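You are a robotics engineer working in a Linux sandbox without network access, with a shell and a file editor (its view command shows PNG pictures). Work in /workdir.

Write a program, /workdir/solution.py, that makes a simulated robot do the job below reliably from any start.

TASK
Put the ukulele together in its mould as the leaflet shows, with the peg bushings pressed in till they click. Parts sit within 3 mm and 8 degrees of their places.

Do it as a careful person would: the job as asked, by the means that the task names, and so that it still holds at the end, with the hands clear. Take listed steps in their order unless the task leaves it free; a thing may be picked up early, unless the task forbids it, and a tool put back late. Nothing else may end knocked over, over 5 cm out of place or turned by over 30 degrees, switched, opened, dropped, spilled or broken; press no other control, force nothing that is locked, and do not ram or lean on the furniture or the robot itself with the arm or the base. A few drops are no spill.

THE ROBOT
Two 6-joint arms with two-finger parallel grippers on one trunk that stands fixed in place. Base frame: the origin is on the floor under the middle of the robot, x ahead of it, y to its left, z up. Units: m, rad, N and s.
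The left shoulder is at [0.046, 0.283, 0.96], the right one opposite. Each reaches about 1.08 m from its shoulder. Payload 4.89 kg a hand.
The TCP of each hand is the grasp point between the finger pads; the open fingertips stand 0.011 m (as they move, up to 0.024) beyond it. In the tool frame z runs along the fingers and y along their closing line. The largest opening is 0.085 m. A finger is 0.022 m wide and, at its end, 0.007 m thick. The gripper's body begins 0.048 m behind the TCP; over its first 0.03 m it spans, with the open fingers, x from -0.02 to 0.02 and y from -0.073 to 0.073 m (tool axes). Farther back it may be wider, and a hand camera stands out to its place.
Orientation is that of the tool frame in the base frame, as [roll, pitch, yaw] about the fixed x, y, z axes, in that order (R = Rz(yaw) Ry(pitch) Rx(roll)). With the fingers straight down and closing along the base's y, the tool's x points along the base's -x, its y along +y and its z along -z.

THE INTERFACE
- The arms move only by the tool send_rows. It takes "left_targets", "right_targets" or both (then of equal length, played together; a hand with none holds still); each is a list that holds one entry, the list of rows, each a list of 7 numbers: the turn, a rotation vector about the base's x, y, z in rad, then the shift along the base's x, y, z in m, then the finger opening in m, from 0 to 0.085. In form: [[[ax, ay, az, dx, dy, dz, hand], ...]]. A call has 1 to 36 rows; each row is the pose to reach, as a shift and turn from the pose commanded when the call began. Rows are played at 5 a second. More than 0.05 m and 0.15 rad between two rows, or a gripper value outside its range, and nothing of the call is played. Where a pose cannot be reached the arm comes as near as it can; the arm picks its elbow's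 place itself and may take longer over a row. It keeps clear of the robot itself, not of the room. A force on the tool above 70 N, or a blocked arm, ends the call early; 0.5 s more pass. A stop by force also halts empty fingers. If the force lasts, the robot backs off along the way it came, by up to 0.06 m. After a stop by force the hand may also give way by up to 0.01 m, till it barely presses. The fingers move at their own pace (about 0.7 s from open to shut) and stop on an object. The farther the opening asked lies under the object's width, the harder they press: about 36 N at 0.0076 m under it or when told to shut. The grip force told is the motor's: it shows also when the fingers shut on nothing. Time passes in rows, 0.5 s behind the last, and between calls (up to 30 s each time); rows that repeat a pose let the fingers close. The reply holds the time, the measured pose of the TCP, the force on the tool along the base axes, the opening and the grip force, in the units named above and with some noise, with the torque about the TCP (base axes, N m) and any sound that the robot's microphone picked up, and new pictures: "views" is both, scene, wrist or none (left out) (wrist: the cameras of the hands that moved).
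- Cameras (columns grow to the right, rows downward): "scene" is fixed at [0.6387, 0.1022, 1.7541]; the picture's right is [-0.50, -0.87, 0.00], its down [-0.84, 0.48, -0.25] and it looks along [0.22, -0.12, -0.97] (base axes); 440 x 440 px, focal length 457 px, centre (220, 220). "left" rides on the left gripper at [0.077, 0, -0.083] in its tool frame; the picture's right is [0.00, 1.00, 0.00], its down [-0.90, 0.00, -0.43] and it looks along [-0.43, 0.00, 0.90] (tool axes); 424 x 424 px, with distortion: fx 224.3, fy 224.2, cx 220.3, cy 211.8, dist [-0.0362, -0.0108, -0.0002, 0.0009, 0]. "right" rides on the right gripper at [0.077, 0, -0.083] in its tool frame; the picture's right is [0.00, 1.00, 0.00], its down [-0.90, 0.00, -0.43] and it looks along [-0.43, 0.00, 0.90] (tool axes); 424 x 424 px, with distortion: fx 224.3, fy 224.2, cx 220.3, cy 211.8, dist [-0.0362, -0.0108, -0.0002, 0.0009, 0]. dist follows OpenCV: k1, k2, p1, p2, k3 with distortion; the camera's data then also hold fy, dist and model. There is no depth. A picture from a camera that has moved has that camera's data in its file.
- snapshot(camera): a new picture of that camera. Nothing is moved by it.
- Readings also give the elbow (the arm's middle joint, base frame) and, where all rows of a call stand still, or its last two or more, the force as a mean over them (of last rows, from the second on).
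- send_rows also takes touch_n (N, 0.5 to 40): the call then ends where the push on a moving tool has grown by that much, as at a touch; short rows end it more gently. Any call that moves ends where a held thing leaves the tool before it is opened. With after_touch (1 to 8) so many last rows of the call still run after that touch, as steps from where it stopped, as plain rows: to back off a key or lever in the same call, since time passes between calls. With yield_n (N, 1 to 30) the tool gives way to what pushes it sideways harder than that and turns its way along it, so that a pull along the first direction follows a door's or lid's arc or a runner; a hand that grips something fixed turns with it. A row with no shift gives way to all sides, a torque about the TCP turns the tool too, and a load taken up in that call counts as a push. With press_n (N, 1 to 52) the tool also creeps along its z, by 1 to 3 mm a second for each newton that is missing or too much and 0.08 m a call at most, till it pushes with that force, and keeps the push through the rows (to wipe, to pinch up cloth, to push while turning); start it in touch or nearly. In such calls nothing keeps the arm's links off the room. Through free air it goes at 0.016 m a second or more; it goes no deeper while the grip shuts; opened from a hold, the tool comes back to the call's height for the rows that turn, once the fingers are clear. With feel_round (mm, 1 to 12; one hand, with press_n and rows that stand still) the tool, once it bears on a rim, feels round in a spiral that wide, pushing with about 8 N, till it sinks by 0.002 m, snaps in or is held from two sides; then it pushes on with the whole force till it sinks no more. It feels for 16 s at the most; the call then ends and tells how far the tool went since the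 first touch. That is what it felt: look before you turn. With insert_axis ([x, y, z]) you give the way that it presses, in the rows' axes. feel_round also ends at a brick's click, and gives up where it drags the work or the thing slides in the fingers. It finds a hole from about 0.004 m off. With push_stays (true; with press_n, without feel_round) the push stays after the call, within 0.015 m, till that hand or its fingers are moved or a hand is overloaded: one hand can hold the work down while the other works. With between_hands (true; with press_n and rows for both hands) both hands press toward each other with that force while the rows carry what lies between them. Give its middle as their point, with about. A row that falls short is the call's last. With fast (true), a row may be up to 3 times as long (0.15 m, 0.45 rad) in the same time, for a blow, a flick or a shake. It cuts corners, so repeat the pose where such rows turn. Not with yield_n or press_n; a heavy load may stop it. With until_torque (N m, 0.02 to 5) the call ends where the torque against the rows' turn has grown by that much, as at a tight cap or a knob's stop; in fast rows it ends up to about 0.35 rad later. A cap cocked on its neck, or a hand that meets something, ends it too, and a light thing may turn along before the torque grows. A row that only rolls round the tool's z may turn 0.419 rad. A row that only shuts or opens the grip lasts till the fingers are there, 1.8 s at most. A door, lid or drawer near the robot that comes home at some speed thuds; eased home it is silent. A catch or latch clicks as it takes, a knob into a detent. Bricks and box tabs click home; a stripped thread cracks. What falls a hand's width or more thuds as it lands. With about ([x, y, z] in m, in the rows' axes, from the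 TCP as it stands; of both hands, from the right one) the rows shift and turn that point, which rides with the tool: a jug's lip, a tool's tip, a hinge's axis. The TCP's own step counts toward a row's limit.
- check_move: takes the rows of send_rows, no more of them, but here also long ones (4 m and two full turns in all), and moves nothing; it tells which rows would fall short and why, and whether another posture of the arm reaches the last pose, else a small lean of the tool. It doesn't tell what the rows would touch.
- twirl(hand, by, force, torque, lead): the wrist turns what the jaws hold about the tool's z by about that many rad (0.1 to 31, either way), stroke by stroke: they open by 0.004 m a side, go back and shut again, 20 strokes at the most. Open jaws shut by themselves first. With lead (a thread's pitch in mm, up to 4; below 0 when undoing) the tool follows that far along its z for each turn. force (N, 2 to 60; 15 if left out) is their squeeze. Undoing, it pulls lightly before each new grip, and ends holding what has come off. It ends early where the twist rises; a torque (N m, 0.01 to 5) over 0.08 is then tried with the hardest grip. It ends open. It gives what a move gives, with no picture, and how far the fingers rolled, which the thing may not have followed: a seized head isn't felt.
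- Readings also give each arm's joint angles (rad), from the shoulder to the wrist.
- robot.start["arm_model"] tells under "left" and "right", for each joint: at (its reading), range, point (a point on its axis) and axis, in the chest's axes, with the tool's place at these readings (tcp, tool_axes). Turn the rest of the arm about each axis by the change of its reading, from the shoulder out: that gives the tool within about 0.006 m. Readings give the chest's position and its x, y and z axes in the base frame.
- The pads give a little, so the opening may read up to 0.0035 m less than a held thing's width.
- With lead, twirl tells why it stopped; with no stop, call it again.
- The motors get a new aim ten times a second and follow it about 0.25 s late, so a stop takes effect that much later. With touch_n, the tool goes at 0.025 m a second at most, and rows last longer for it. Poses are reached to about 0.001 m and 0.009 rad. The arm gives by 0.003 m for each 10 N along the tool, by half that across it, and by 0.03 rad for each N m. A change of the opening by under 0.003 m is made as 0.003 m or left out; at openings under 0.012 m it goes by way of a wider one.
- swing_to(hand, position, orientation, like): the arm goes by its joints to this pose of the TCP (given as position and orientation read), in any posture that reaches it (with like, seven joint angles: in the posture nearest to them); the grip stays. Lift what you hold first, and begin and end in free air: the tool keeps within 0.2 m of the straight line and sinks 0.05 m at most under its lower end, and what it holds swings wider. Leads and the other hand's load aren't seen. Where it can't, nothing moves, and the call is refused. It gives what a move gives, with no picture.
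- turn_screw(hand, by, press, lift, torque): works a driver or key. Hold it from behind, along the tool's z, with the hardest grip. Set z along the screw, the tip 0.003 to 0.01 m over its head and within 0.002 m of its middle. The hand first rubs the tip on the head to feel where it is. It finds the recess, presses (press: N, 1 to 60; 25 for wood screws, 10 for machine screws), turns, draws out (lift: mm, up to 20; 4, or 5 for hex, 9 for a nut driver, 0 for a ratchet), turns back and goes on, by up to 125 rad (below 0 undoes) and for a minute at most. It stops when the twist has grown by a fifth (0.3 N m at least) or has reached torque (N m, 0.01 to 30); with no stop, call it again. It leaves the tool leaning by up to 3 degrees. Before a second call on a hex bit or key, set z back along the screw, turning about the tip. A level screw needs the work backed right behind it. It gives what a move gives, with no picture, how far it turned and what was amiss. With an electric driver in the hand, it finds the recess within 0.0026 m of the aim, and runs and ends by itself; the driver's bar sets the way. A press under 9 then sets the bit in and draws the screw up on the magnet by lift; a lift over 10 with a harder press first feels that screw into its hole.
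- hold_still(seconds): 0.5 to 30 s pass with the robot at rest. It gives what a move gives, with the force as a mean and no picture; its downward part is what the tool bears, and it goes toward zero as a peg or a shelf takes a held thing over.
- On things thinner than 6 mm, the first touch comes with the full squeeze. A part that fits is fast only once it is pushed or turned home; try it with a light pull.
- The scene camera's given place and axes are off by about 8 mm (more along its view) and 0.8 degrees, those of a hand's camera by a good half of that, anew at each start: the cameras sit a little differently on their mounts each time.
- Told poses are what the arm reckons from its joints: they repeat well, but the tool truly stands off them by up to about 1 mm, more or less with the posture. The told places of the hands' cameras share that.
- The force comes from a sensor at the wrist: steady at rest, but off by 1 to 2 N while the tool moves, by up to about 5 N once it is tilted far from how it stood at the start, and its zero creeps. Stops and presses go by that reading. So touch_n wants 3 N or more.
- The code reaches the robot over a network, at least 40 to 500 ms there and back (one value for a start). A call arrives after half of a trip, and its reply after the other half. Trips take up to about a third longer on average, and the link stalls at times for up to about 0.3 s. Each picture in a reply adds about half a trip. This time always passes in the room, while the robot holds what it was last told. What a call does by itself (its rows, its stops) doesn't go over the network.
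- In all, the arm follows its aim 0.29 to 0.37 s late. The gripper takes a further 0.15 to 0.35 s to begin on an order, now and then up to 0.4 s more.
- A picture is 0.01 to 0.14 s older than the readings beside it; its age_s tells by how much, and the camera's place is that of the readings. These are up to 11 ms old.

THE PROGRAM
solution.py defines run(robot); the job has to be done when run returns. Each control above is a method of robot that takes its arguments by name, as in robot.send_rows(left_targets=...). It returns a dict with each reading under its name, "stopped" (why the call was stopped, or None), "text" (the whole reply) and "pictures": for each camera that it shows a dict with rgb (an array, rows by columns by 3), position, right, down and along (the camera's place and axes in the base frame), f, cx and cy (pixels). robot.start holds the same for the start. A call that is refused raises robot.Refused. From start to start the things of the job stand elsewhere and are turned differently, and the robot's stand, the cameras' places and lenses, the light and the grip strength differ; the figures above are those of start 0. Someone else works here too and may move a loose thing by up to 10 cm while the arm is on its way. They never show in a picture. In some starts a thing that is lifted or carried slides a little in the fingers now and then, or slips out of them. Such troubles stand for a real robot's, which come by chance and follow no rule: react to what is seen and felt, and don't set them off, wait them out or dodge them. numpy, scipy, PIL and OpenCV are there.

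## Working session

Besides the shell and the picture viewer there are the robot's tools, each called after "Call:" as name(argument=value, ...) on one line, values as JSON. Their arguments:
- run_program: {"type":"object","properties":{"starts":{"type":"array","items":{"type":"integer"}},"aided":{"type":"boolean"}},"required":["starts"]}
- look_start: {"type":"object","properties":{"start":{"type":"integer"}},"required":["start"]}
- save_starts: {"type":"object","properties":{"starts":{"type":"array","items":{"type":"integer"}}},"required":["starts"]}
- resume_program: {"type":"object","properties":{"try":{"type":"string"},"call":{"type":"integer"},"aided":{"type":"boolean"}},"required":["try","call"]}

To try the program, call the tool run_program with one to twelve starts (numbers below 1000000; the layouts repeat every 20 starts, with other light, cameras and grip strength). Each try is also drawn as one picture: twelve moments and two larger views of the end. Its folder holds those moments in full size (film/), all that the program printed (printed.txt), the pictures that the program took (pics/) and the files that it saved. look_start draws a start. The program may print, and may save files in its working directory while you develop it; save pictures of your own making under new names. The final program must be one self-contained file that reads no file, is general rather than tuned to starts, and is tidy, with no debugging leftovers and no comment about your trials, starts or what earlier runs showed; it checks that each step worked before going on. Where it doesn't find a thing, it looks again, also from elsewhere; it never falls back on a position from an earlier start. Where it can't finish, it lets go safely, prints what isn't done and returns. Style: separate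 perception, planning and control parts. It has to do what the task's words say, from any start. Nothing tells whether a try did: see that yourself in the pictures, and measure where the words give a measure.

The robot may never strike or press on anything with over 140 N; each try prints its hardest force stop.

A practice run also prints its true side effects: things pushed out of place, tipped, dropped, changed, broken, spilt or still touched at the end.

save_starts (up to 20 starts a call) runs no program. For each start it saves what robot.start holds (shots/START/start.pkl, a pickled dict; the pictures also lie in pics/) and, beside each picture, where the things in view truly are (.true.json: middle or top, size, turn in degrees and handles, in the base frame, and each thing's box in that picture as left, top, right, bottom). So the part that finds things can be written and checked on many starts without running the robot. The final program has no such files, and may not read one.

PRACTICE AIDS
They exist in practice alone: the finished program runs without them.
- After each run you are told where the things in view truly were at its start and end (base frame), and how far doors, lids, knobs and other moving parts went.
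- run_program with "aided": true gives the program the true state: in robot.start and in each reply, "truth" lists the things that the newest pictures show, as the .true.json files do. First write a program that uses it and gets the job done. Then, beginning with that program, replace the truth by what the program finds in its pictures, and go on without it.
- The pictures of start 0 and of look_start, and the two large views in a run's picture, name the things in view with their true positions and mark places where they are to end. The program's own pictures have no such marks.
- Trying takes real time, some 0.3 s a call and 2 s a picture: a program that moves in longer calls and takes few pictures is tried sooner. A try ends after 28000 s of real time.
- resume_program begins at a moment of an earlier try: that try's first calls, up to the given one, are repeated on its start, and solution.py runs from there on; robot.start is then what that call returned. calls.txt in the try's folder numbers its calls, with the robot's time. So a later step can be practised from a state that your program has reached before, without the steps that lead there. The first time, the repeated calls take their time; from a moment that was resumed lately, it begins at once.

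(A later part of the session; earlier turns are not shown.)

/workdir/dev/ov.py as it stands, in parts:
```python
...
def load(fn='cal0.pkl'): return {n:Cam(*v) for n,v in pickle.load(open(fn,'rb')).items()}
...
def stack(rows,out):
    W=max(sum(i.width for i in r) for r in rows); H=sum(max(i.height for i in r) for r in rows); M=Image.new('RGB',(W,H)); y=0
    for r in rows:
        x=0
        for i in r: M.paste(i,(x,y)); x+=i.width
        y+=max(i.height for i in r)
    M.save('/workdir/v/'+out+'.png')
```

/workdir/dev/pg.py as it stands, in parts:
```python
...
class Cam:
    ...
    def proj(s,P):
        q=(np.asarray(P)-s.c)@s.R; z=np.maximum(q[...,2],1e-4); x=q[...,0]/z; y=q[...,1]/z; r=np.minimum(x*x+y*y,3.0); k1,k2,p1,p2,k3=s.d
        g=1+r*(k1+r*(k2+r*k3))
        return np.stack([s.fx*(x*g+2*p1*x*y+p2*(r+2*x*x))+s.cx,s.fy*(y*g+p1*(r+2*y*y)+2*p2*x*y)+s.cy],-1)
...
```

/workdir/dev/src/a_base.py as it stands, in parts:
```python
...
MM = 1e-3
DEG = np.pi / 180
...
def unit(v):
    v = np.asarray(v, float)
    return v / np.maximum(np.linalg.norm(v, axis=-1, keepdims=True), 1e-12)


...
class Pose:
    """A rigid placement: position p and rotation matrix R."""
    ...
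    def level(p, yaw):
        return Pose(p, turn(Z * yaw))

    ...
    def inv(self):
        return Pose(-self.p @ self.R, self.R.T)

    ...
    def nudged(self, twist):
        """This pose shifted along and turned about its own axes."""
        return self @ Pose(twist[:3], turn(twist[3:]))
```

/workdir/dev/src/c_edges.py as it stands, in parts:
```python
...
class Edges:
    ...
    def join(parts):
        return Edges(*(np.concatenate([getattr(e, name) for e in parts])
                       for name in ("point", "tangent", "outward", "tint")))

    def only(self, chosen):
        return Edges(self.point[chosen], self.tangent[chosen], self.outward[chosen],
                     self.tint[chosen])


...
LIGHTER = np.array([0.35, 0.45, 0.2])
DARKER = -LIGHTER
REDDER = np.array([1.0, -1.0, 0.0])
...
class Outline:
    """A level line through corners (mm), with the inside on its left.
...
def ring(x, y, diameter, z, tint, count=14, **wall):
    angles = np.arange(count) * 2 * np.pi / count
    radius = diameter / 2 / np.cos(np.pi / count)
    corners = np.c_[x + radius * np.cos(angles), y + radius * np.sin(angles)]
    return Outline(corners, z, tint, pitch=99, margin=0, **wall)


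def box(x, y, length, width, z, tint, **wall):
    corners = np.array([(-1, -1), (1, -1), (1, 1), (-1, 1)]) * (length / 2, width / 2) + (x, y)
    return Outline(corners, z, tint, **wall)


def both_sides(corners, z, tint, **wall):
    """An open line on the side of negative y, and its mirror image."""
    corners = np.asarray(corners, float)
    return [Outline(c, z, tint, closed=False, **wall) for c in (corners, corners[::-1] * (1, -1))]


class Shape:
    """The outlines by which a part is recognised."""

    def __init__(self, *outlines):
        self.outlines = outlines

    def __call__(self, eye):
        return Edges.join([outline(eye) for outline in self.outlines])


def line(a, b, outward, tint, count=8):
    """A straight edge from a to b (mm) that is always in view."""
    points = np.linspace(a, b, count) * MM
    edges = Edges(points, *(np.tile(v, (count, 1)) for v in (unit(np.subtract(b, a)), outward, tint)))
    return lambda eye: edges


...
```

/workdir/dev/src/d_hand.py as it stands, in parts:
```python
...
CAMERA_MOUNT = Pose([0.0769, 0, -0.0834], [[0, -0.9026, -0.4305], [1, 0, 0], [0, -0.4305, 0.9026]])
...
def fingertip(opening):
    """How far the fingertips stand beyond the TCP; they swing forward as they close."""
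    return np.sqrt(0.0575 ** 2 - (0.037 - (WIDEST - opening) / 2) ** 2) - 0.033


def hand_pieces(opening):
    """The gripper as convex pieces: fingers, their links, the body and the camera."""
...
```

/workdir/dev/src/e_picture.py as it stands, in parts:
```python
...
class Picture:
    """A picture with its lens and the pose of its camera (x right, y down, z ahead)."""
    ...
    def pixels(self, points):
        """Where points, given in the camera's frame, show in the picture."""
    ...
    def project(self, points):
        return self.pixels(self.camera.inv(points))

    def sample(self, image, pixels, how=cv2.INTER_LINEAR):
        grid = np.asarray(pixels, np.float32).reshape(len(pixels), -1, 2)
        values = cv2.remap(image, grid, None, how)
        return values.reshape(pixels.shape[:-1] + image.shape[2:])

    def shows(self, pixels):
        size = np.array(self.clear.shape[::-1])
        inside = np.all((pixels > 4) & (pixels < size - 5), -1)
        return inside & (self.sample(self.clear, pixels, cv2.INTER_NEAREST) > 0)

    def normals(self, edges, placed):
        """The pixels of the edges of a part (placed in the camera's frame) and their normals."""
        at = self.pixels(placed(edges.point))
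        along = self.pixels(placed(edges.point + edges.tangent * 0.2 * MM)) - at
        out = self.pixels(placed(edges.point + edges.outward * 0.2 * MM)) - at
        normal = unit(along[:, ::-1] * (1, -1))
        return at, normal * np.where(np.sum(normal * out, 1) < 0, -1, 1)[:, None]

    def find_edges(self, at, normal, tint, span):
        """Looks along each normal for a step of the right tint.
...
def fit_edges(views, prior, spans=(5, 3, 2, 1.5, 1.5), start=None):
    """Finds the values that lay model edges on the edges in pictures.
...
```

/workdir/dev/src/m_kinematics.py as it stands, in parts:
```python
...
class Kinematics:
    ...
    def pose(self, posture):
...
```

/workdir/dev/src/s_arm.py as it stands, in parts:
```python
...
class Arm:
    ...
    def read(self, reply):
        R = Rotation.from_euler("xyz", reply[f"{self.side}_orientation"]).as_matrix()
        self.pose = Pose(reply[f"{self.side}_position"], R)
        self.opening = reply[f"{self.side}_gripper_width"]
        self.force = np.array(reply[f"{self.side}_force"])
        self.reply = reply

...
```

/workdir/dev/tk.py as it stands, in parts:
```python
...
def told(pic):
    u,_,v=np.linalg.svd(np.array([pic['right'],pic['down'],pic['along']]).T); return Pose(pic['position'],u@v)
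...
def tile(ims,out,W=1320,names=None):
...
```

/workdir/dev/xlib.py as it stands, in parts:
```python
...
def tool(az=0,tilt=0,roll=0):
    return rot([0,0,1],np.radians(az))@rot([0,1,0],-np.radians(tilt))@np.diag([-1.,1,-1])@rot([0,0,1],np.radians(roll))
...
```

View /workdir/v/a.png

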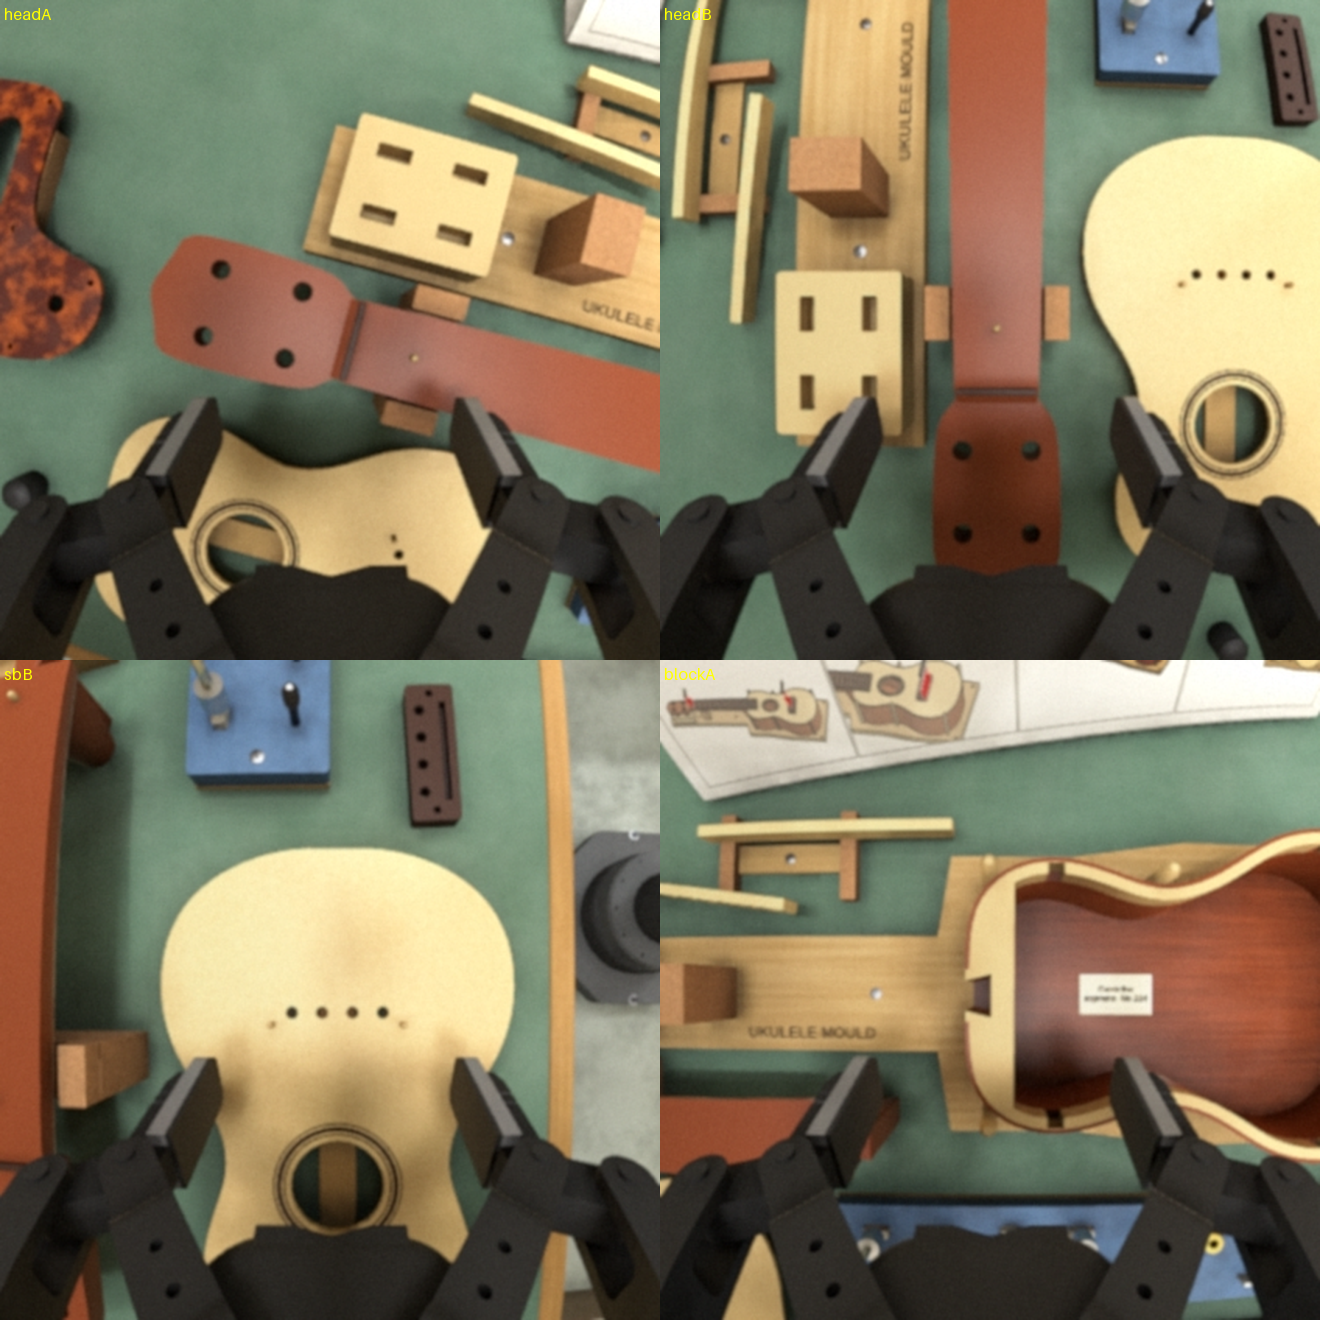

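View /workdir/v/b.png

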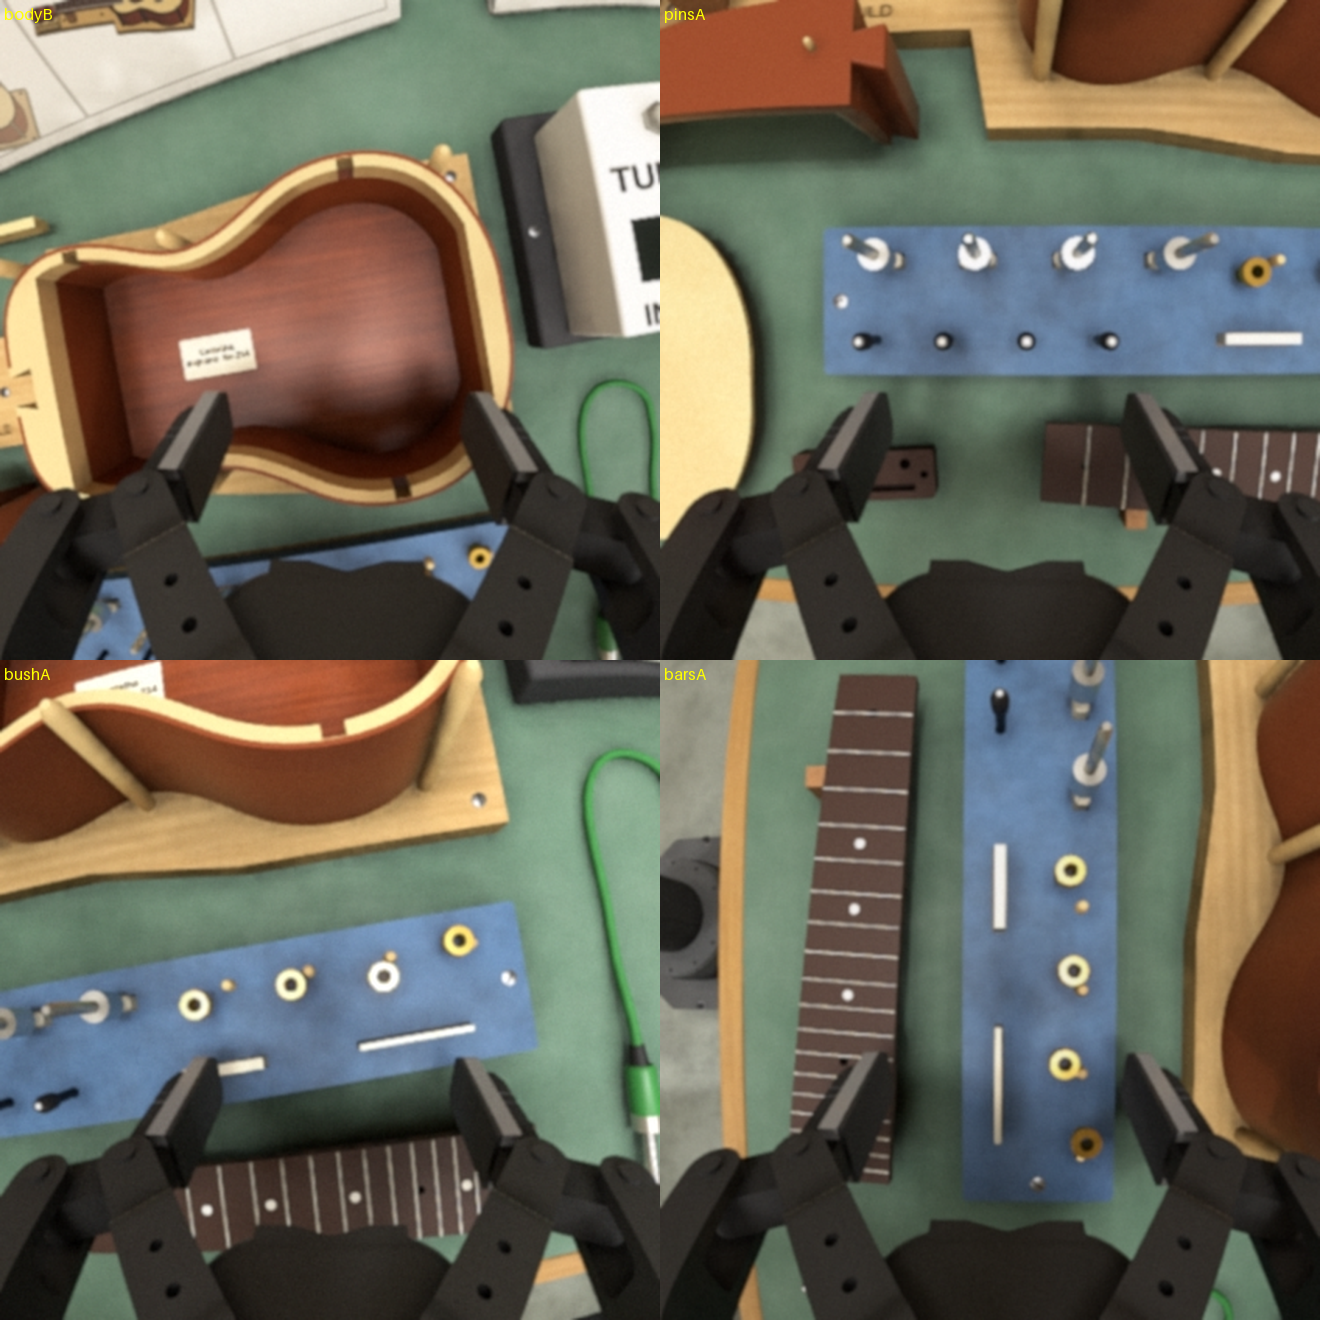

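```bash
cd /workdir/dev && cat > tr.py <<'E'
from tk import *
from pg import Cam
ps,ms=pickle.load(open('g1.pkl','rb')); cal=pickle.load(open('cal2.pkl','rb'))
def ortho(n,pose,z,u0,u1,v0,v1,res=.25):
    c=Cam(*cal[n]); U,V=np.meshgrid(np.arange(u0,u1,res),np.arange(v0,v1,res)); P=pose(np.stack([U,V,0*U+z],-1)*MM)
    return cv2.remap(c.img,c.proj(P).astype(np.float32),None,cv2.INTER_CUBIC)
def grid(o,u0,v0,res=.25):
    im=Image.fromarray((255*(o/255)**.7).astype(np.uint8)); d=ImageDraw.Draw(im)
    for u in range(-300,300,10):
        d.text(((u-u0)/res-8,0),str(u),fill='yellow'); d.text((0,(u-v0)/res-5),str(u),fill='yellow')
        for v in range(-100,100,10):
            x,y=(u-u0)/res,(v-v0)/res; d.line([x-2,y,x+2,y],fill='cyan'); d.line([x,y-2,x,y+2],fill='cyan')
    return im
if __name__=='__main__':
    a=ortho('body2b',ps['mould'],65.9,-10,255,-10,95); b=ortho('sb2',ps['sb'],15.5,-10,255,-10,95); c=ortho('head2',ps['neck'],51,-300,-170,-35,35,.2); d=ortho('heel2',ps['neck'],53,-40,30,-35,35,.2)
    tile([grid(a,-10,-10),grid(b,-10,-10),grid(c,-300,-35,.2),grid(d,-40,-35,.2)],'a')
E
python tr.py
```

```text
(no output)
```

View /workdir/v/a.png

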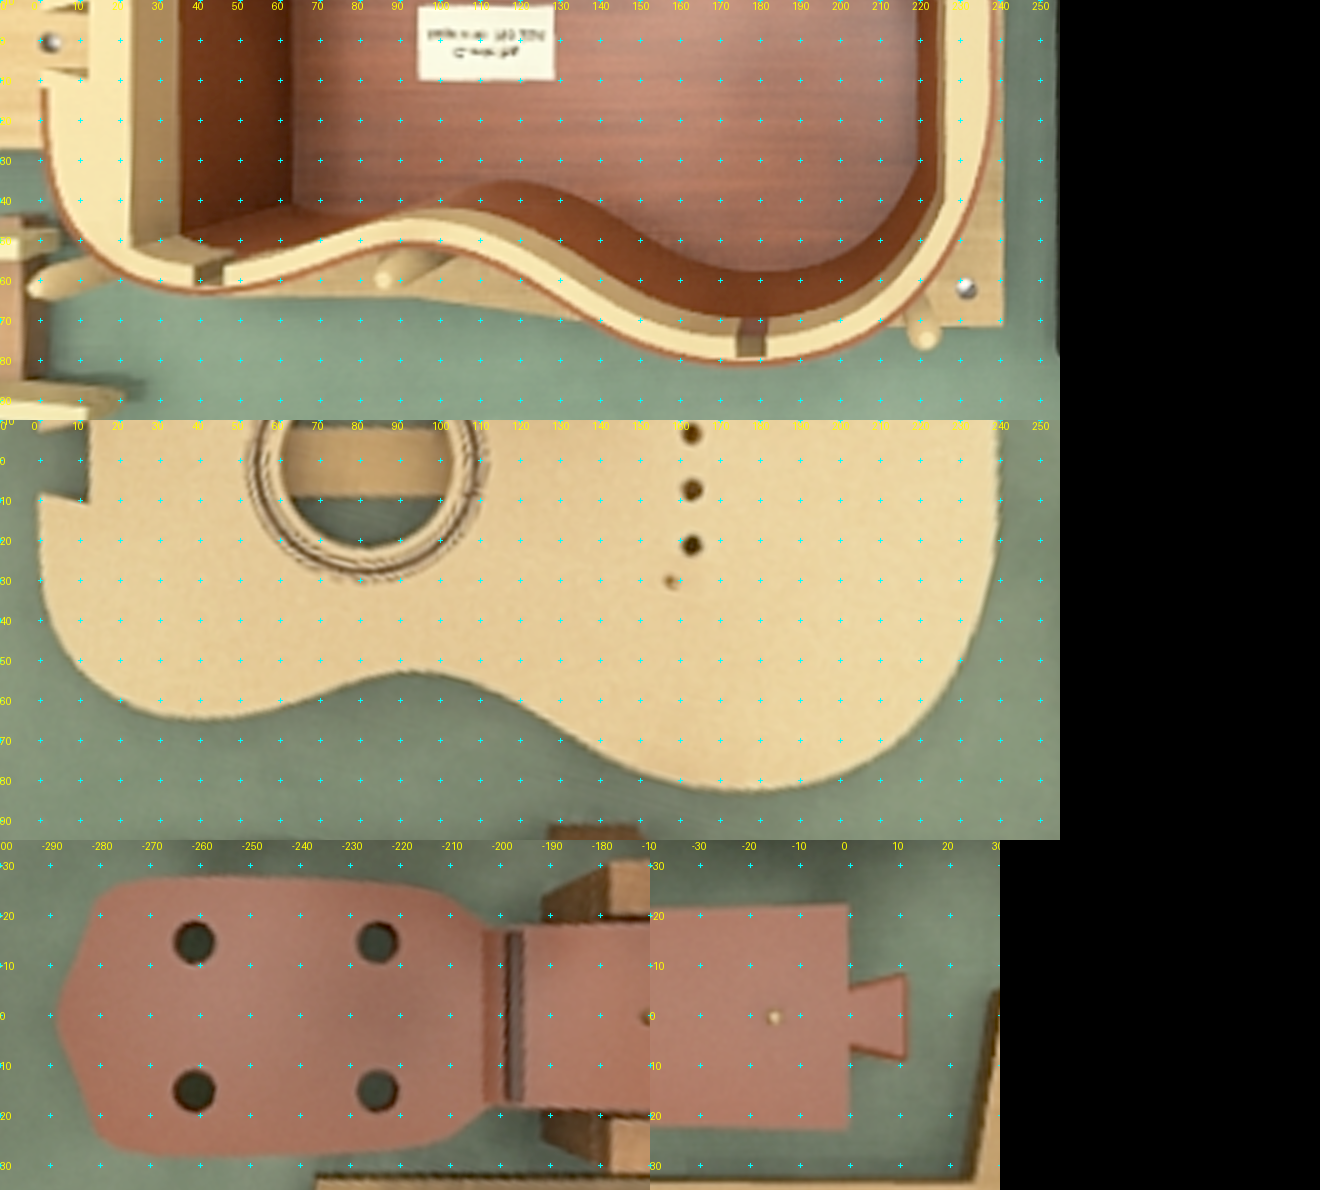

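```bash
cd /workdir/dev && python - <<'E'
s=open('src/e_picture.py').read()
s=s.replace('''    def sample(self, image''','''    def hide(self, pose, pieces, margin=2):
        """Notes that these pieces cover what lies behind them."""
        placed = self.camera.inv @ pose
        for piece in pieces:
            points = placed(piece)
            points = points[points[:, 2] > 0.01]
            if len(points) > 2:
                outline = cv2.convexHull(np.int32(np.rint(self.pixels(points))))
                cv2.fillConvexPoly(self.clear, outline, 0)
                cv2.polylines(self.clear, [outline], True, 0, 2 * margin + 1)

    def sample(self, image''')
open('src/e_picture.py','w').write(s)
s=open('src/c_edges.py').read()
s=s.replace('''class Shape:''','''def curve(knots, inset=0.0, count=90):
    """A smooth line through the knots, moved to its left by inset."""
    knots = np.asarray(knots, float)
    marks = np.r_[0, np.cumsum(np.linalg.norm(np.diff(knots, axis=0), axis=1))]
    spline, at = CubicSpline(marks, knots), np.linspace(0, marks[-1], count)
    return spline(at) + inset * unit(spline(at, 1))[:, ::-1] * (-1, 1)


class Shape:''')
open('src/c_edges.py','w').write(s)
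E
cat > g2.py <<'E'
from tk import *
SETS={'0':'../runs/004_start0/log.pkl','21':'../runs/010_start21/log.pkl'}
K=np.array([(0,0),(0,15),(1,32),(4,43),(12,54),(25,62),(42,64.5),(60,62),(78,56),(94,53),(110,56.5),(130,67),(152,78),(178,82.3),(202,77.5),(220,65),(232,46),(238.3,22),(239.5,0)])*(1,-1)
KN=unit(np.gradient(K,axis=0))[:,::-1]*(1,-1); KN[0]=(-1,0); KN[-1]=(1,0)
HD=np.array([(-288.7,0),(-285,10),(-281.5,20),(-277,26),(-266,28),(-240,27.5),(-218,26),(-210,23.5),(-205,19.5)])*(1,-1); HN=unit(np.gradient(HD,axis=0))[:,::-1]*(1,-1); HN[0]=(-1,0)
D=dict(nz=37.,nl=16.7,nw=7.2,nu1=-224.1,nu2=-261.,nv=15.,nL=77.2,nW=60.2,nc=-242.6,
 bz=64.1,blk=23.,n1=42.4,n2=178.,nn=7.7,tail=226.7,lo=2.,li=7.5,mu=12.5,m0=7.,m1=10.,
 hz=49.,hd=8.6,h1=-224.,h2=-261.,hv=15.,kz=52.1,w0=22.5,w1=18.0,tu=11.5,t0=5.5,t1=8.7,k1=-15.,k2=-171.5,kd=3.,kh=2.,
 sz=14.5,su=82.2,sd=43.6,pu=163.6,pd=5.2,pv=7.,sn=13.,s0=7.8,s1=10.5,
 fz=16.2,fl=114.5,f0=17.9,f1=23.6,fd=4.5,d1=-35.7,d2=-6.7,d3=31.1,d4=81.2,q1=-96.5,q2=61.2,qd=3.6,
 gz=8.5,gw=24.,gl=70.,gp=5.44,gpd=5.2,gpv=7.,gd=0.,gdd=3.6,gdv=30.,gs=-5.,gsw=3.6,gsl=50.8,
 Fx=11.,Ffar=0.,Ffar2=0.,Ftip=-.5,Fpad=1.5,Fout=6.7,Fbot=38.3,Ftop=2.6,Ftipy=0.)
D.update({f'K{i}':0. for i in range(len(K))}); D.update({f'H{i}':0. for i in range(len(HD))})
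SG=dict(nz=.15,bz=.15,kz=.2,sz=.15,fz=.4,Fx=.05,Ffar=.1,Ffar2=.3,Ftip=.4,K0=.01,kh=.5,Ftipy=.3)
def shapes(d,k,w=.085):
    g=type('g',(),d); KK=K+KN*np.array([d[f'K{i}'] for i in range(len(K))])[:,None]
    if k=='nest': return Shape(*[box(u,v,g.nl,g.nw,g.nz,DARKER,pitch=2) for u in(g.nu1,g.nu2) for v in(-g.nv,g.nv)],box(g.nc,0,g.nL,g.nW,g.nz,LIGHTER,pitch=5,margin=4))
    if k=='body':
        o=curve(KK,g.lo); 
        return Shape(Outline([(g.blk,-45),(g.blk,45)],g.bz,LIGHTER,closed=False,pitch=4),Outline([(g.tail,35),(g.tail,-35)],g.bz,LIGHTER,closed=False,pitch=4),
       *sum([both_sides([(u-g.nn/2,-w),(u-g.nn/2,-w+4)],g.bz,LIGHTER,pitch=1,margin=.5)+both_sides([(u+g.nn/2,-w+4),(u+g.nn/2,-w)],g.bz,LIGHTER,pitch=1,margin=.5) for u,w in((g.n1,61),(g.n2,79))],[]),
       *both_sides(o[4:21],g.bz,LIGHTER,pitch=99),*both_sides(o[25:60],g.bz,LIGHTER,pitch=99),*both_sides(o[64:],g.bz,LIGHTER,pitch=99),
       *both_sides([(g.mu,0),(g.mu,-g.m1),(0,-g.m0)],g.bz,LIGHTER,pitch=1.5,margin=1.5))
    if k=='neck':
        HH=HD+HN*np.array([d[f'H{i}'] for i in range(len(HD))])[:,None]
        return Shape(*[ring(u,v,g.hd,g.hz,DARKER) for u in(g.h1,g.h2) for v in(-g.hv,g.hv)],*both_sides([(-190,-g.w1),(0,-g.w0),(0,-g.t0),(g.tu,-g.t1),(g.tu,0)],g.kz,REDDER,facing='none',pitch=3),
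          *both_sides(curve(HH,count=30),g.hz,REDDER,facing='none',pitch=99),*[ring(u,0,g.kd,g.kz+g.kh,LIGHTER,count=10) for u in(g.k1,g.k2)])
    if k=='sb': return Shape(ring(g.su,0,g.sd,g.sz,DARKER,count=40),*[ring(g.pu,k*g.pv,g.pd,g.sz,DARKER) for k in(-3,-1,1,3)],*both_sides(curve(KK)[3:],g.sz,LIGHTER,pitch=99,facing='none'),*both_sides([(g.sn,0),(g.sn,-g.s1),(0,-g.s0)],g.sz,LIGHTER,pitch=1.5,margin=1.5,facing='none'))
    if k=='fb': return Shape(Outline([(-g.fl,-g.f0),(g.fl,-g.f1),(g.fl,g.f1),(-g.fl,g.f0)],g.fz,REDDER,facing='none',pitch=4),*[ring(u,0,g.fd,g.fz,LIGHTER) for u in(g.d1,g.d2,g.d3,g.d4)],*[ring(u,0,g.qd,g.fz,DARKER) for u in(g.q1,g.q2)])
    if k=='br': return Shape(box(0,0,g.gw,g.gl,g.gz,DARKER,facing='none',margin=3),*[ring(g.gp,k*g.gpv,g.gpd,g.gz,DARKER) for k in(-3,-1,1,3)],*[ring(g.gd,k*g.gdv,g.gdd,g.gz,DARKER) for k in(-1,1)],box(g.gs,0,g.gsw,g.gsl,g.gz,DARKER,pitch=3))
    y,tip=w/2/MM,fingertip(w)/MM; Ls=[]
    for s in(-1,1):
        Ls+=[line((-g.Fx,s*(y+g.Ffar),tip-7),(-g.Fx,s*(y+g.Ffar2),tip-30),-X,DARKER),line((-5,s*(y+g.Ftipy),tip+g.Ftip),(4,s*(y+g.Ftipy),tip+g.Ftip),Z,DARKER,5),
          line((g.Fx,s*(y+g.Fpad),tip-8),(g.Fx,s*(y+g.Fpad),tip-33),-s*Y,LIGHTER),line((g.Fx,s*(y+g.Fout),tip-18),(g.Fx,s*(y+g.Fout),tip-33),s*Y,LIGHTER),
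          line((g.Fx,s*(y+2.5),tip-g.Fbot),(g.Fx,s*(y+5.8),tip-g.Fbot),-Z,LIGHTER,4)]
    return Shape(*Ls)
DEP={'nest':'n','body':None}
pose={'0':dict(mould=[.96,-.005,-90],neck=[.885,.0549,-90],sb=[.757,.360,-90],fb=[.7012,-.131,-90],br=[.6995,.0487,20]),
 '21':dict(mould=[.96,-.005,-90],neck=[.885,.0549,-90],sb=[.757,.360,-90],fb=[.713,-.131,-94],br=[.710,.0695,3])}
use={'0':dict(nest='nest0 nest1 nest3 head2 rest2',body='body2b body2c body1 body3 body2 body0 block2 block3 block0',neck='head0 head2 sb2 heel0 heel1 heel2 heel3 nest1 nest3 block0',sb='sb0 sb2 neckside',fb='fret0 fret2 bush0 bush3',br='pegs0 bridge0 heel1'),
 '21':dict(nest='nestA nestB nestC headA headB t_nest',body='blockA blockB bodyA bodyB bodyC bodyD bodyE',neck='headA headB neckA heelA nestB nestC',sb='sbA sbB sbC headB',fb='fretA fretB barsA',br='bridgeA fretB sbB')}
own=dict(nest='mould',body='mould',neck='neck',sb='sb',fb='fb',br='br')
P={}; V={}
ms0=pickle.load(open('g1.pkl','rb'))[1]
for s,fn in SETS.items():
    for e in pickle.load(open(fn,'rb')):
        t=told(e['pic'])@CAMERA_MOUNT.inv; p=Picture(e['pic'],t@CAMERA_MOUNT,t,e['w']); p.hand=e['hand']; n=(s,e['name'])
        if not any(e['name'] in u.split() for u in use[s].values()): continue
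        P[n]=p
    for h in('left','right'):
        ps=[p for n,p in P.items() if n[0]==s and p.hand==h and p.opening>.08][:5]
        f=fit_edges([(p,shapes(D,'F',p.opening),lambda v:CAMERA_MOUNT.nudged(v).inv) for p in ps],[3e-3,3e-3,6e-3,5e-3,5e-3,5e-3],(10,7,5,3,2,1.5)); V['m',s,h]=f.values*1e3; print(s,h,f.values*1e3,f.match)
        if s=='0': V['m',s,h]=ms0[h]*1e3
    for k in pose[s]: V['p',s,k]=np.zeros(6)
for n in P: V['c',n]=np.zeros(6)
for k in D: V['d',k]=np.array([0.])
SIG={k:{'m':[5]*3+[7]*3,'p':[5,5,.1,.3,.3,10] if k[-1]!='neck' else [5,5,.1,5,3,10],'c':[.2]*3+[.6]*3,'d':[SG.get(k[1],3.)]}[k[0]] for k in V}
idx={};N=0
for k in V: idx[k]=slice(N,N+len(V[k])); N+=len(V[k])
v=np.concatenate(list(V.values())); sig=np.concatenate([SIG[k] for k in V])
dd=lambda v:{k:D[k]+v[idx['d',k]][0] for k in D}
mount=lambda v,n:CAMERA_MOUNT.nudged(v[idx['m',n[0],P[n].hand]]*MM)
cam=lambda v,n:P[n].tool.nudged(v[idx['c',n]]*MM)@mount(v,n)
pp=lambda v,s,k:Pose.level([*pose[s][k][:2],.74],pose[s][k][2]*DEG).nudged(v[idx['p',s,k]]*MM)
place=lambda v,k,n:mount(v,n).inv if k=='F' else cam(v,n).inv@pp(v,n[0],own[k])
pairs=[(k,(s,n)) for s in use for k in use[s] for n in use[s][k].split()]+[('F',n) for n in P if P[n].opening>.08]
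for it,span in enumerate((5,4,3,2,1.5,1.5)):
    d=dd(v); S={k:shapes(d,k,.0852) for k in list(own)+['F']}; dS={}
    for key in D:
        d2=dict(d); d2[key]+=1e-3
        for k in S:
            s2=shapes(d2,k,.0852)
            if any(np.shape(a(Z).point)!=np.shape(b(Z).point) or np.any(a(Z).point!=b(Z).point) for a,b in zip(s2.outlines,S[k].outlines)) or any(hasattr(a,'edges') and np.any(a.edges.point!=b.edges.point) for a,b in zip(s2.outlines,S[k].outlines)): dS.setdefault(k,{})[key]=s2
    Js,R,W,T=[],[],[],[]
    for k,n in pairs:
        p=P[n]; p.clear[:]=1; p.camera=cam(v,n)
        if k!='F': p.hide(p.camera@mount(v,n).inv,hand_pieces(p.opening))
        pl=place(v,k,n); eye=pl.inv.p; e=S[k](eye); sel=p.shows(p.pixels(pl(e.point))); e=e.only(sel)
        if not sel.any(): continue
        at,nm=p.normals(e,pl); off,w=p.find_edges(at,nm,e.tint,span); J=np.zeros((len(at),N),np.float32)
        for key,s2 in dS[k].items():
            pt=s2(eye).point
            if len(pt)==len(sel): J[:,idx['d',key].start]=np.sum((p.pixels(pl(pt[sel]))-at)*nm,1)/1e-3
        for key in [('m',n[0],p.hand)]+([] if k=='F' else [('c',n),('p',n[0],own[k])]):
            for i in range(idx[key].start,idx[key].stop):
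                v2=v.copy(); v2[i]+=1e-3; J[:,i]=np.sum((p.pixels(place(v2,k,n)(e.point))-at)*nm,1)/1e-3
        Js.append(J); R.append(off); W.append(w*(.15 if k=='F' else 1)); T+=[(k,n)]*len(at)
    J,R,W=np.concatenate(Js),np.concatenate(R),np.concatenate(W); dv=np.zeros(N)
    for j in range(6):
        r=R-J@dv; t=W/(1+(r/((1 if j<2 else .3)*span))**2)**2/.4**2; H=J.T@(J*t[:,None])+np.diag(sig**-2.); dv=np.linalg.solve(H,J.T@(t*R)-v/sig**2)
    v+=dv; print(span,np.median(abs(r[W>.1])))
d=dd(v); sd=np.sqrt(np.diag(np.linalg.inv(H)))
print(' '.join(f'{k}={d[k]:.2f}'+(f'({sd[idx["d",k]][0]:.2f})' if sd[idx["d",k]][0]>.2 else '') for k in D if k[0] not in 'KH'))
print('K',np.round((K+KN*np.array([d[f'K{i}'] for i in range(len(K))])[:,None]),2).tolist()); print('H',np.round(HD+HN*np.array([d[f'H{i}'] for i in range(len(HD))])[:,None],2).tolist())
for k in V:
    if k[0]=='m': print(k,v[idx[k]],sd[idx[k]])
    if k[0]=='p': q=pp(v,*k[1:]); print(k,q.p*1e3,round(q.yaw/DEG,2),v[idx[k]][3:5])
print(np.array([v[idx['c',n]] for n in P]).std(0))
print([(k,n,round(float(np.mean(abs(r[m])<.8)),2)) for k,n in pairs if (m:=np.array([t==(k,n) for t in T])).any() and np.mean(abs(r[m])<.8)<.75])
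pickle.dump(dict(cams={n:(cam(v,n).p,cam(v,n).R) for n in P},mounts={k[1:]:v[idx[k]]*MM for k in V if k[0]=='m'},poses={k[1:]:(pp(v,*k[1:]).p,pp(v,*k[1:]).R) for k in V if k[0]=='p'},d=d),open('g2.pkl','wb'))
E
time python g2.py
```

```text
0 left [ 0.6  -1.44 -7.66  2.84  2.89  0.89] 0.9757575757575757
0 right [ 1.14  1.28 -6.04 -2.11 -2.96 -3.69] 0.9848484848484849
21 left [-1.95  0.43 -1.67 -0.91 -4.53 -8.33] 0.41818181818181815
21 right [-1.18 -0.52 -9.3   4.06 -3.02 -5.88] 0.9484848484848485
5 0.13672327783178523
4 0.1298544276746262
3 0.1225540288092212
2 0.11911574915687594
1.5 0.11636258431849086
1.5 0.11594951291170266
nz=37.13 nl=16.48 nw=7.05 nu1=-223.89(0.53) nu2=-260.80(0.53) nv=15.00 nL=77.21 nW=60.48 nc=-242.33(0.53) bz=64.35 blk=23.49(0.52) n1=42.88(0.52) n2=178.81(0.52) nn=7.47 tail=227.48(0.52) lo=2.01 li=7.50(3.00) mu=12.71(0.52) m0=6.97 m1=9.71 hz=49.26 hd=8.30 h1=-223.81 h2=-260.81 hv=14.99 kz=52.13 w0=22.54 w1=18.06 tu=12.07 t0=6.75(0.22) t1=8.45(0.22) k1=-14.82 k2=-170.76 kd=2.26 kh=3.94 sz=14.47 su=82.79(0.52) sd=43.29 pu=164.30(0.52) pd=4.63 pv=7.00 sn=13.42(0.52) s0=7.75(0.39) s1=10.56(0.37) fz=17.22(0.21) fl=114.48 f0=17.96 f1=23.51 fd=4.59 d1=-35.67 d2=-6.63 d3=31.15 d4=81.22 q1=-97.34 q2=60.68 qd=3.19 gz=8.61 gw=19.65 gl=69.95 gp=3.34 gpd=5.10 gpv=6.99 gd=-2.20 gdd=3.49 gdv=30.04 gs=-8.16 gsw=3.52 gsl=50.72 Fx=10.99 Ffar=0.08 Ffar2=0.08 Ftip=-0.38(0.35) Fpad=1.43 Fout=6.64 Fbot=37.50 Ftop=2.60(3.00) Ftipy=-0.12
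K [[0.0, -0.0], [0.71, -14.98], [1.87, -31.88], [4.93, -42.54], [12.63, -53.31], [25.27, -61.23], [42.0, -64.15], [59.9, -61.59], [77.88, -55.55], [94.01, -52.26], [110.41, -55.45], [130.38, -66.26], [152.04, -77.89], [178.0, -82.15], [202.09, -77.72], [220.28, -65.27], [232.86, -46.37], [239.81, -22.25], [240.28, 0.0]]
H [[-289.14, 0.0], [-285.5, -10.18], [-281.48, -19.99], [-276.96, -25.92], [-266.0, -28.06], [-239.99, -27.83], [-217.96, -26.29], [-209.62, -24.26], [-204.59, -20.01]]
('m', '0', 'left') [ 0.85 -1.81 -6.92  2.38  0.56  0.82] [0.06 0.07 0.11 0.4  0.38 0.33]
('m', '0', 'right') [ 1.22  0.57 -5.08 -6.04 -3.22 -3.11] [0.07 0.08 0.12 0.47 0.42 0.4 ]
('p', '0', 'mould') [960.06  -5.03 740.18] -90.09 [-0.09 -0.3 ]
('p', '0', 'neck') [885.29  54.96 740.05] -90.04 [ 0.21 -0.72]
('p', '0', 'sb') [757.51 360.65 740.01] -90.04 [ 0.14 -0.02]
('p', '0', 'fb') [ 700.85 -130.77  740.1 ] -90.08 [ 0.   -0.08]
('p', '0', 'br') [701.56  49.66 740.08] 20.32 [-0.   -0.02]
('m', '21', 'left') [ 2.31 -2.18 -9.67  6.07  2.67  2.09] [0.07 0.08 0.11 0.49 0.44 0.38]
('m', '21', 'right') [ -0.    -1.37  -8.29  -1.25 -10.19   0.63] [0.08 0.1  0.13 0.57 0.54 0.39]
('p', '21', 'mould') [959.84  -3.88 739.98] -90.09 [0.11 0.37]
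('p', '21', 'neck') [885.04  56.21 739.96] -90.06 [-2.62 -0.96]
('p', '21', 'sb') [757.42 362.   739.98] -90.07 [-0.08  0.02]
('p', '21', 'fb') [ 712.58 -130.72  739.96] -94.27 [0.01 0.1 ]
('p', '21', 'br') [712.5   70.48 739.92] 3.19 [-0.01  0.  ]
[0.2  0.22 0.13 0.25 0.17 0.21]
[]
real	0m25.639s
user	0m30.427s
sys	0m1.577s
```

```bash
cd /workdir/dev && cat >> tk.py <<'E'
def survey():
    G=pickle.load(open('/workdir/dev/g2.pkl','rb')); P={}
    for s,fn in {'0':'004_start0','21':'010_start21','0b':'005_start0'}.items():
        for e in pickle.load(open(f'/workdir/runs/{fn}/log.pkl','rb')):
            m=CAMERA_MOUNT.nudged(G['mounts'][s.rstrip('b'),e['hand']]); t=told(e['pic'])@CAMERA_MOUNT.inv; n=(s,e['name'])
            if n in G['cams']: t=Pose(*G['cams'][n])@m.inv
            P[s+e['name']]=Picture(e['pic'],t@m,t,e['w'])
    return P,{k:Pose(*v) for k,v in G['poses'].items()}
def zoom(p,point,mm=30,size=330,gamma=.7,marks=()):
    c=p.project(np.array(point,float)); r=mm*MM*p.focal[0]/p.camera.inv(np.array(point,float))[2]; s=size/(2*r)
    M=np.array([[s,0,size/2-s*c[0]],[0,s,size/2-s*c[1]]]); o=cv2.warpAffine(p.rgb,M,(size,size),flags=cv2.INTER_CUBIC)
    im=Image.fromarray((255*(np.clip(o,0,255)/255)**gamma).astype(np.uint8)); d=ImageDraw.Draw(im)
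    for shape,pose in marks:
        e=shape(pose.inv(p.camera.p))
        if len(e.point):
            for u in p.project(pose(e.point))@M[:,:2].T+M[:,2]: d.ellipse([u[0]-.8,u[1]-.8,u[0]+.8,u[1]+.8],fill='cyan')
    return im
E
cat > z1.py <<'E'
from tk import *
P,Q=survey(); ims=[];ns=[]
for n in ('0pegs0','0bridge0','21bridgeA','21fretB'): ims.append(zoom(P[n],Q[n[:2] if n[0]=='2' else '0','br']([0,0,.008]),40,gamma=.5)); ns.append(n)
for n in ('0head0','0head2','0nest1','0nest3','21headA','21headB','21nestC','21t_neck'): ims.append(zoom(P[n],Q[n[:2] if n[0]=='2' else '0','neck']([-.192,0,.052]),25,gamma=.6)); ns.append(n)
for n in ('0heel0','0heel1','0neckside','21pinsA'): ims.append(zoom(P[n],Q[n[:2] if n[0]=='2' else '0','neck']([-.01,0,.03]),45,gamma=.6)); ns.append(n)
tile(ims,'a',names=ns)
E
python z1.py
```

```text
(no output)
```

View /workdir/v/a.png

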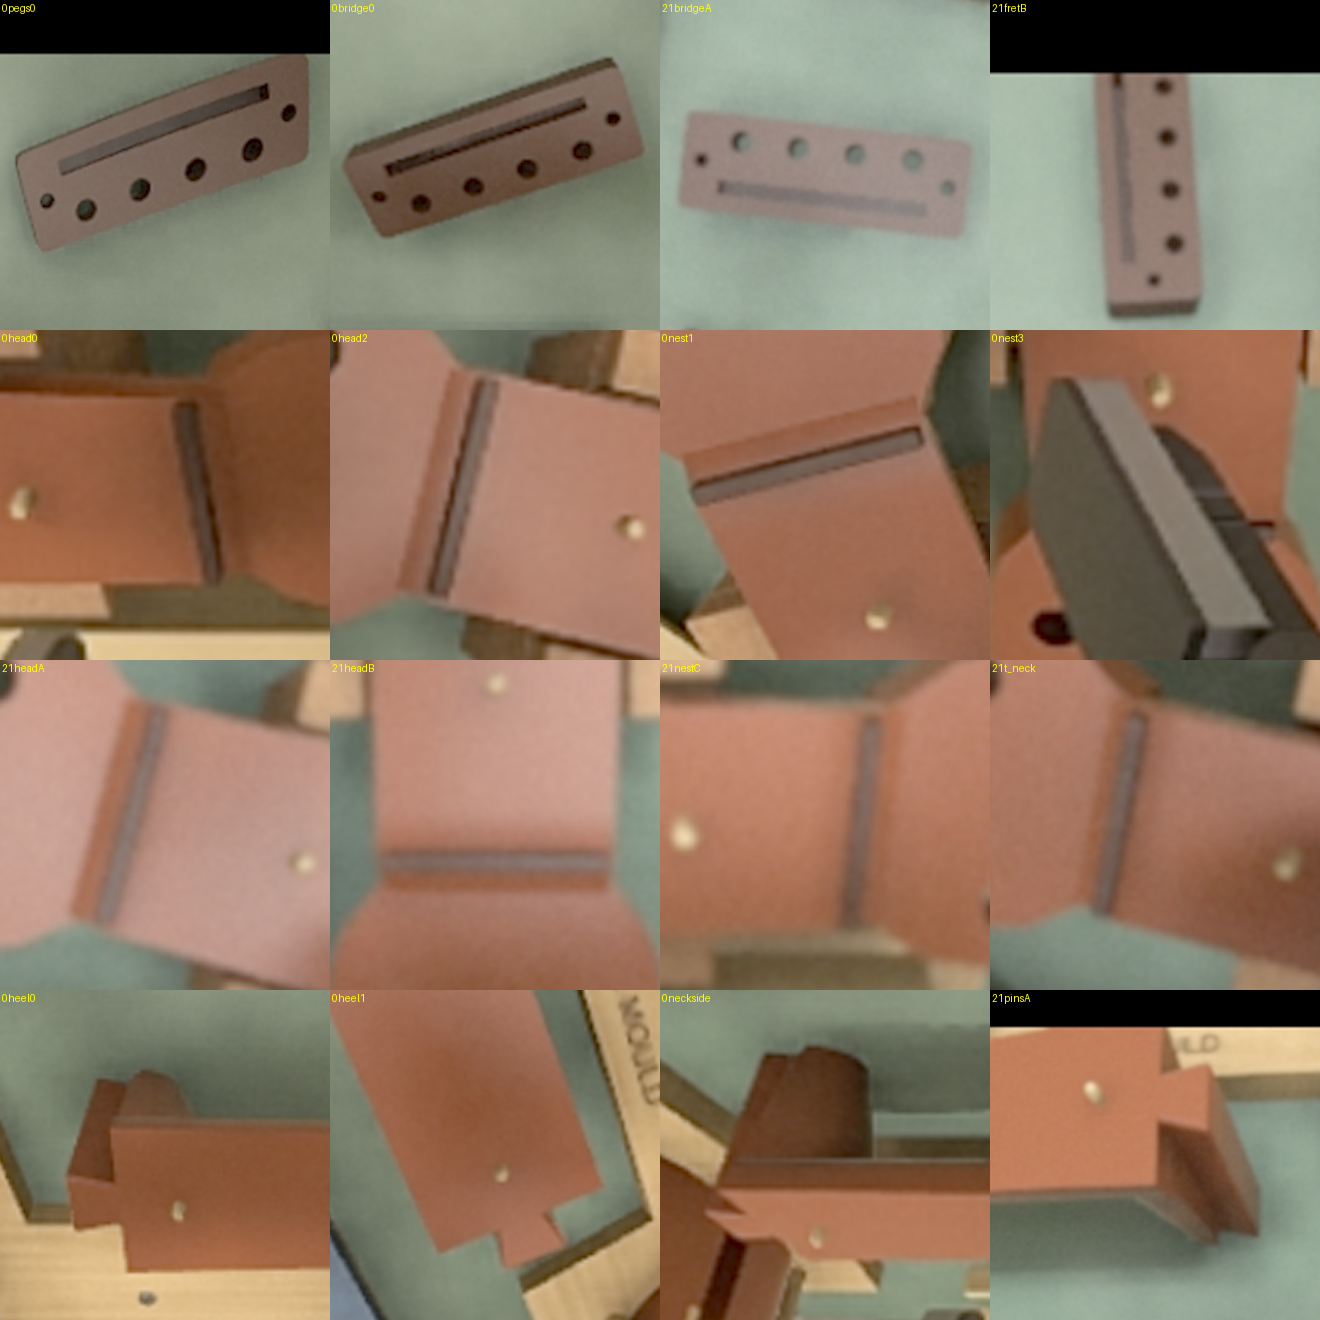

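```bash
cd /workdir/dev && cat >> tk.py <<'E'
def orthoview(p,pose,z,u0,u1,v0,v1,res=.1,step=5,gamma=.6,plane='xy'):
    U,V=np.meshgrid(np.arange(u0,u1,res),np.arange(v0,v1,res)); P=pose(np.stack([U,V,0*U+z] if plane=='xy' else [U,0*U+z,-V] if plane=='xz' else [0*U+z,U,-V],-1)*MM)
    o=cv2.remap(p.rgb,p.project(P).astype(np.float32),None,cv2.INTER_CUBIC)
    im=Image.fromarray((255*(np.clip(o,0,255)/255)**gamma).astype(np.uint8)); d=ImageDraw.Draw(im)
    for u in range(-300,300,step):
        d.text(((u-u0)/res-8,14),str(u),fill='yellow'); d.text((0,(u-v0)/res-5),str(u),fill='yellow')
        for v in range(-100,100,step):
            x,y=(u-u0)/res,(v-v0)/res; d.line([x-2,y,x+2,y],fill='cyan'); d.line([x,y-2,x,y+2],fill='cyan')
    return im
E
cat > z1.py <<'E'
from tk import *
P,Q=survey(); ims=[];ns=[]
for n in ('0head0','0head2','0nest1','21headB','21nestC'): ims.append(orthoview(P[n],Q[n[:2] if n[0]=='2' else '0','neck'],52.1,-209,-183,-22,22)); ns.append(n)
for n,pt in (('0pegs0',(.813,.055,.77)),('0pegs0',(.813,-.029,.77)),('0heel1',(.813,.055,.77)),('0bridge0',(.813,.055,.77))): ims.append(zoom(P[n],pt,30)); ns.append(n)
for n,pt in (('0pegs0',(.777,.06,.762)),('0bridge0',(.777,.06,.762)),('0pegs0',(.813,-.14,.758)),('0bush0',(.81,-.21,.758))): ims.append(zoom(P[n],pt,18)); ns.append(n)
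for n in ('0bpeg_own','0bpin_own','0bnut_own'): ims.append(zoom(P[n],P[n].tool([0,0,.035]),30,gamma=.5,size=220)); ns.append(n)
for n in ('0bpin_side','0bnut_side','0bsaddle_side'): ims.append(zoom(P[n],(.72,0,.89),30,gamma=.5,size=220)); ns.append(n)
tile(ims,'a',names=ns)
E
python z1.py
```

```text
(no output)
```

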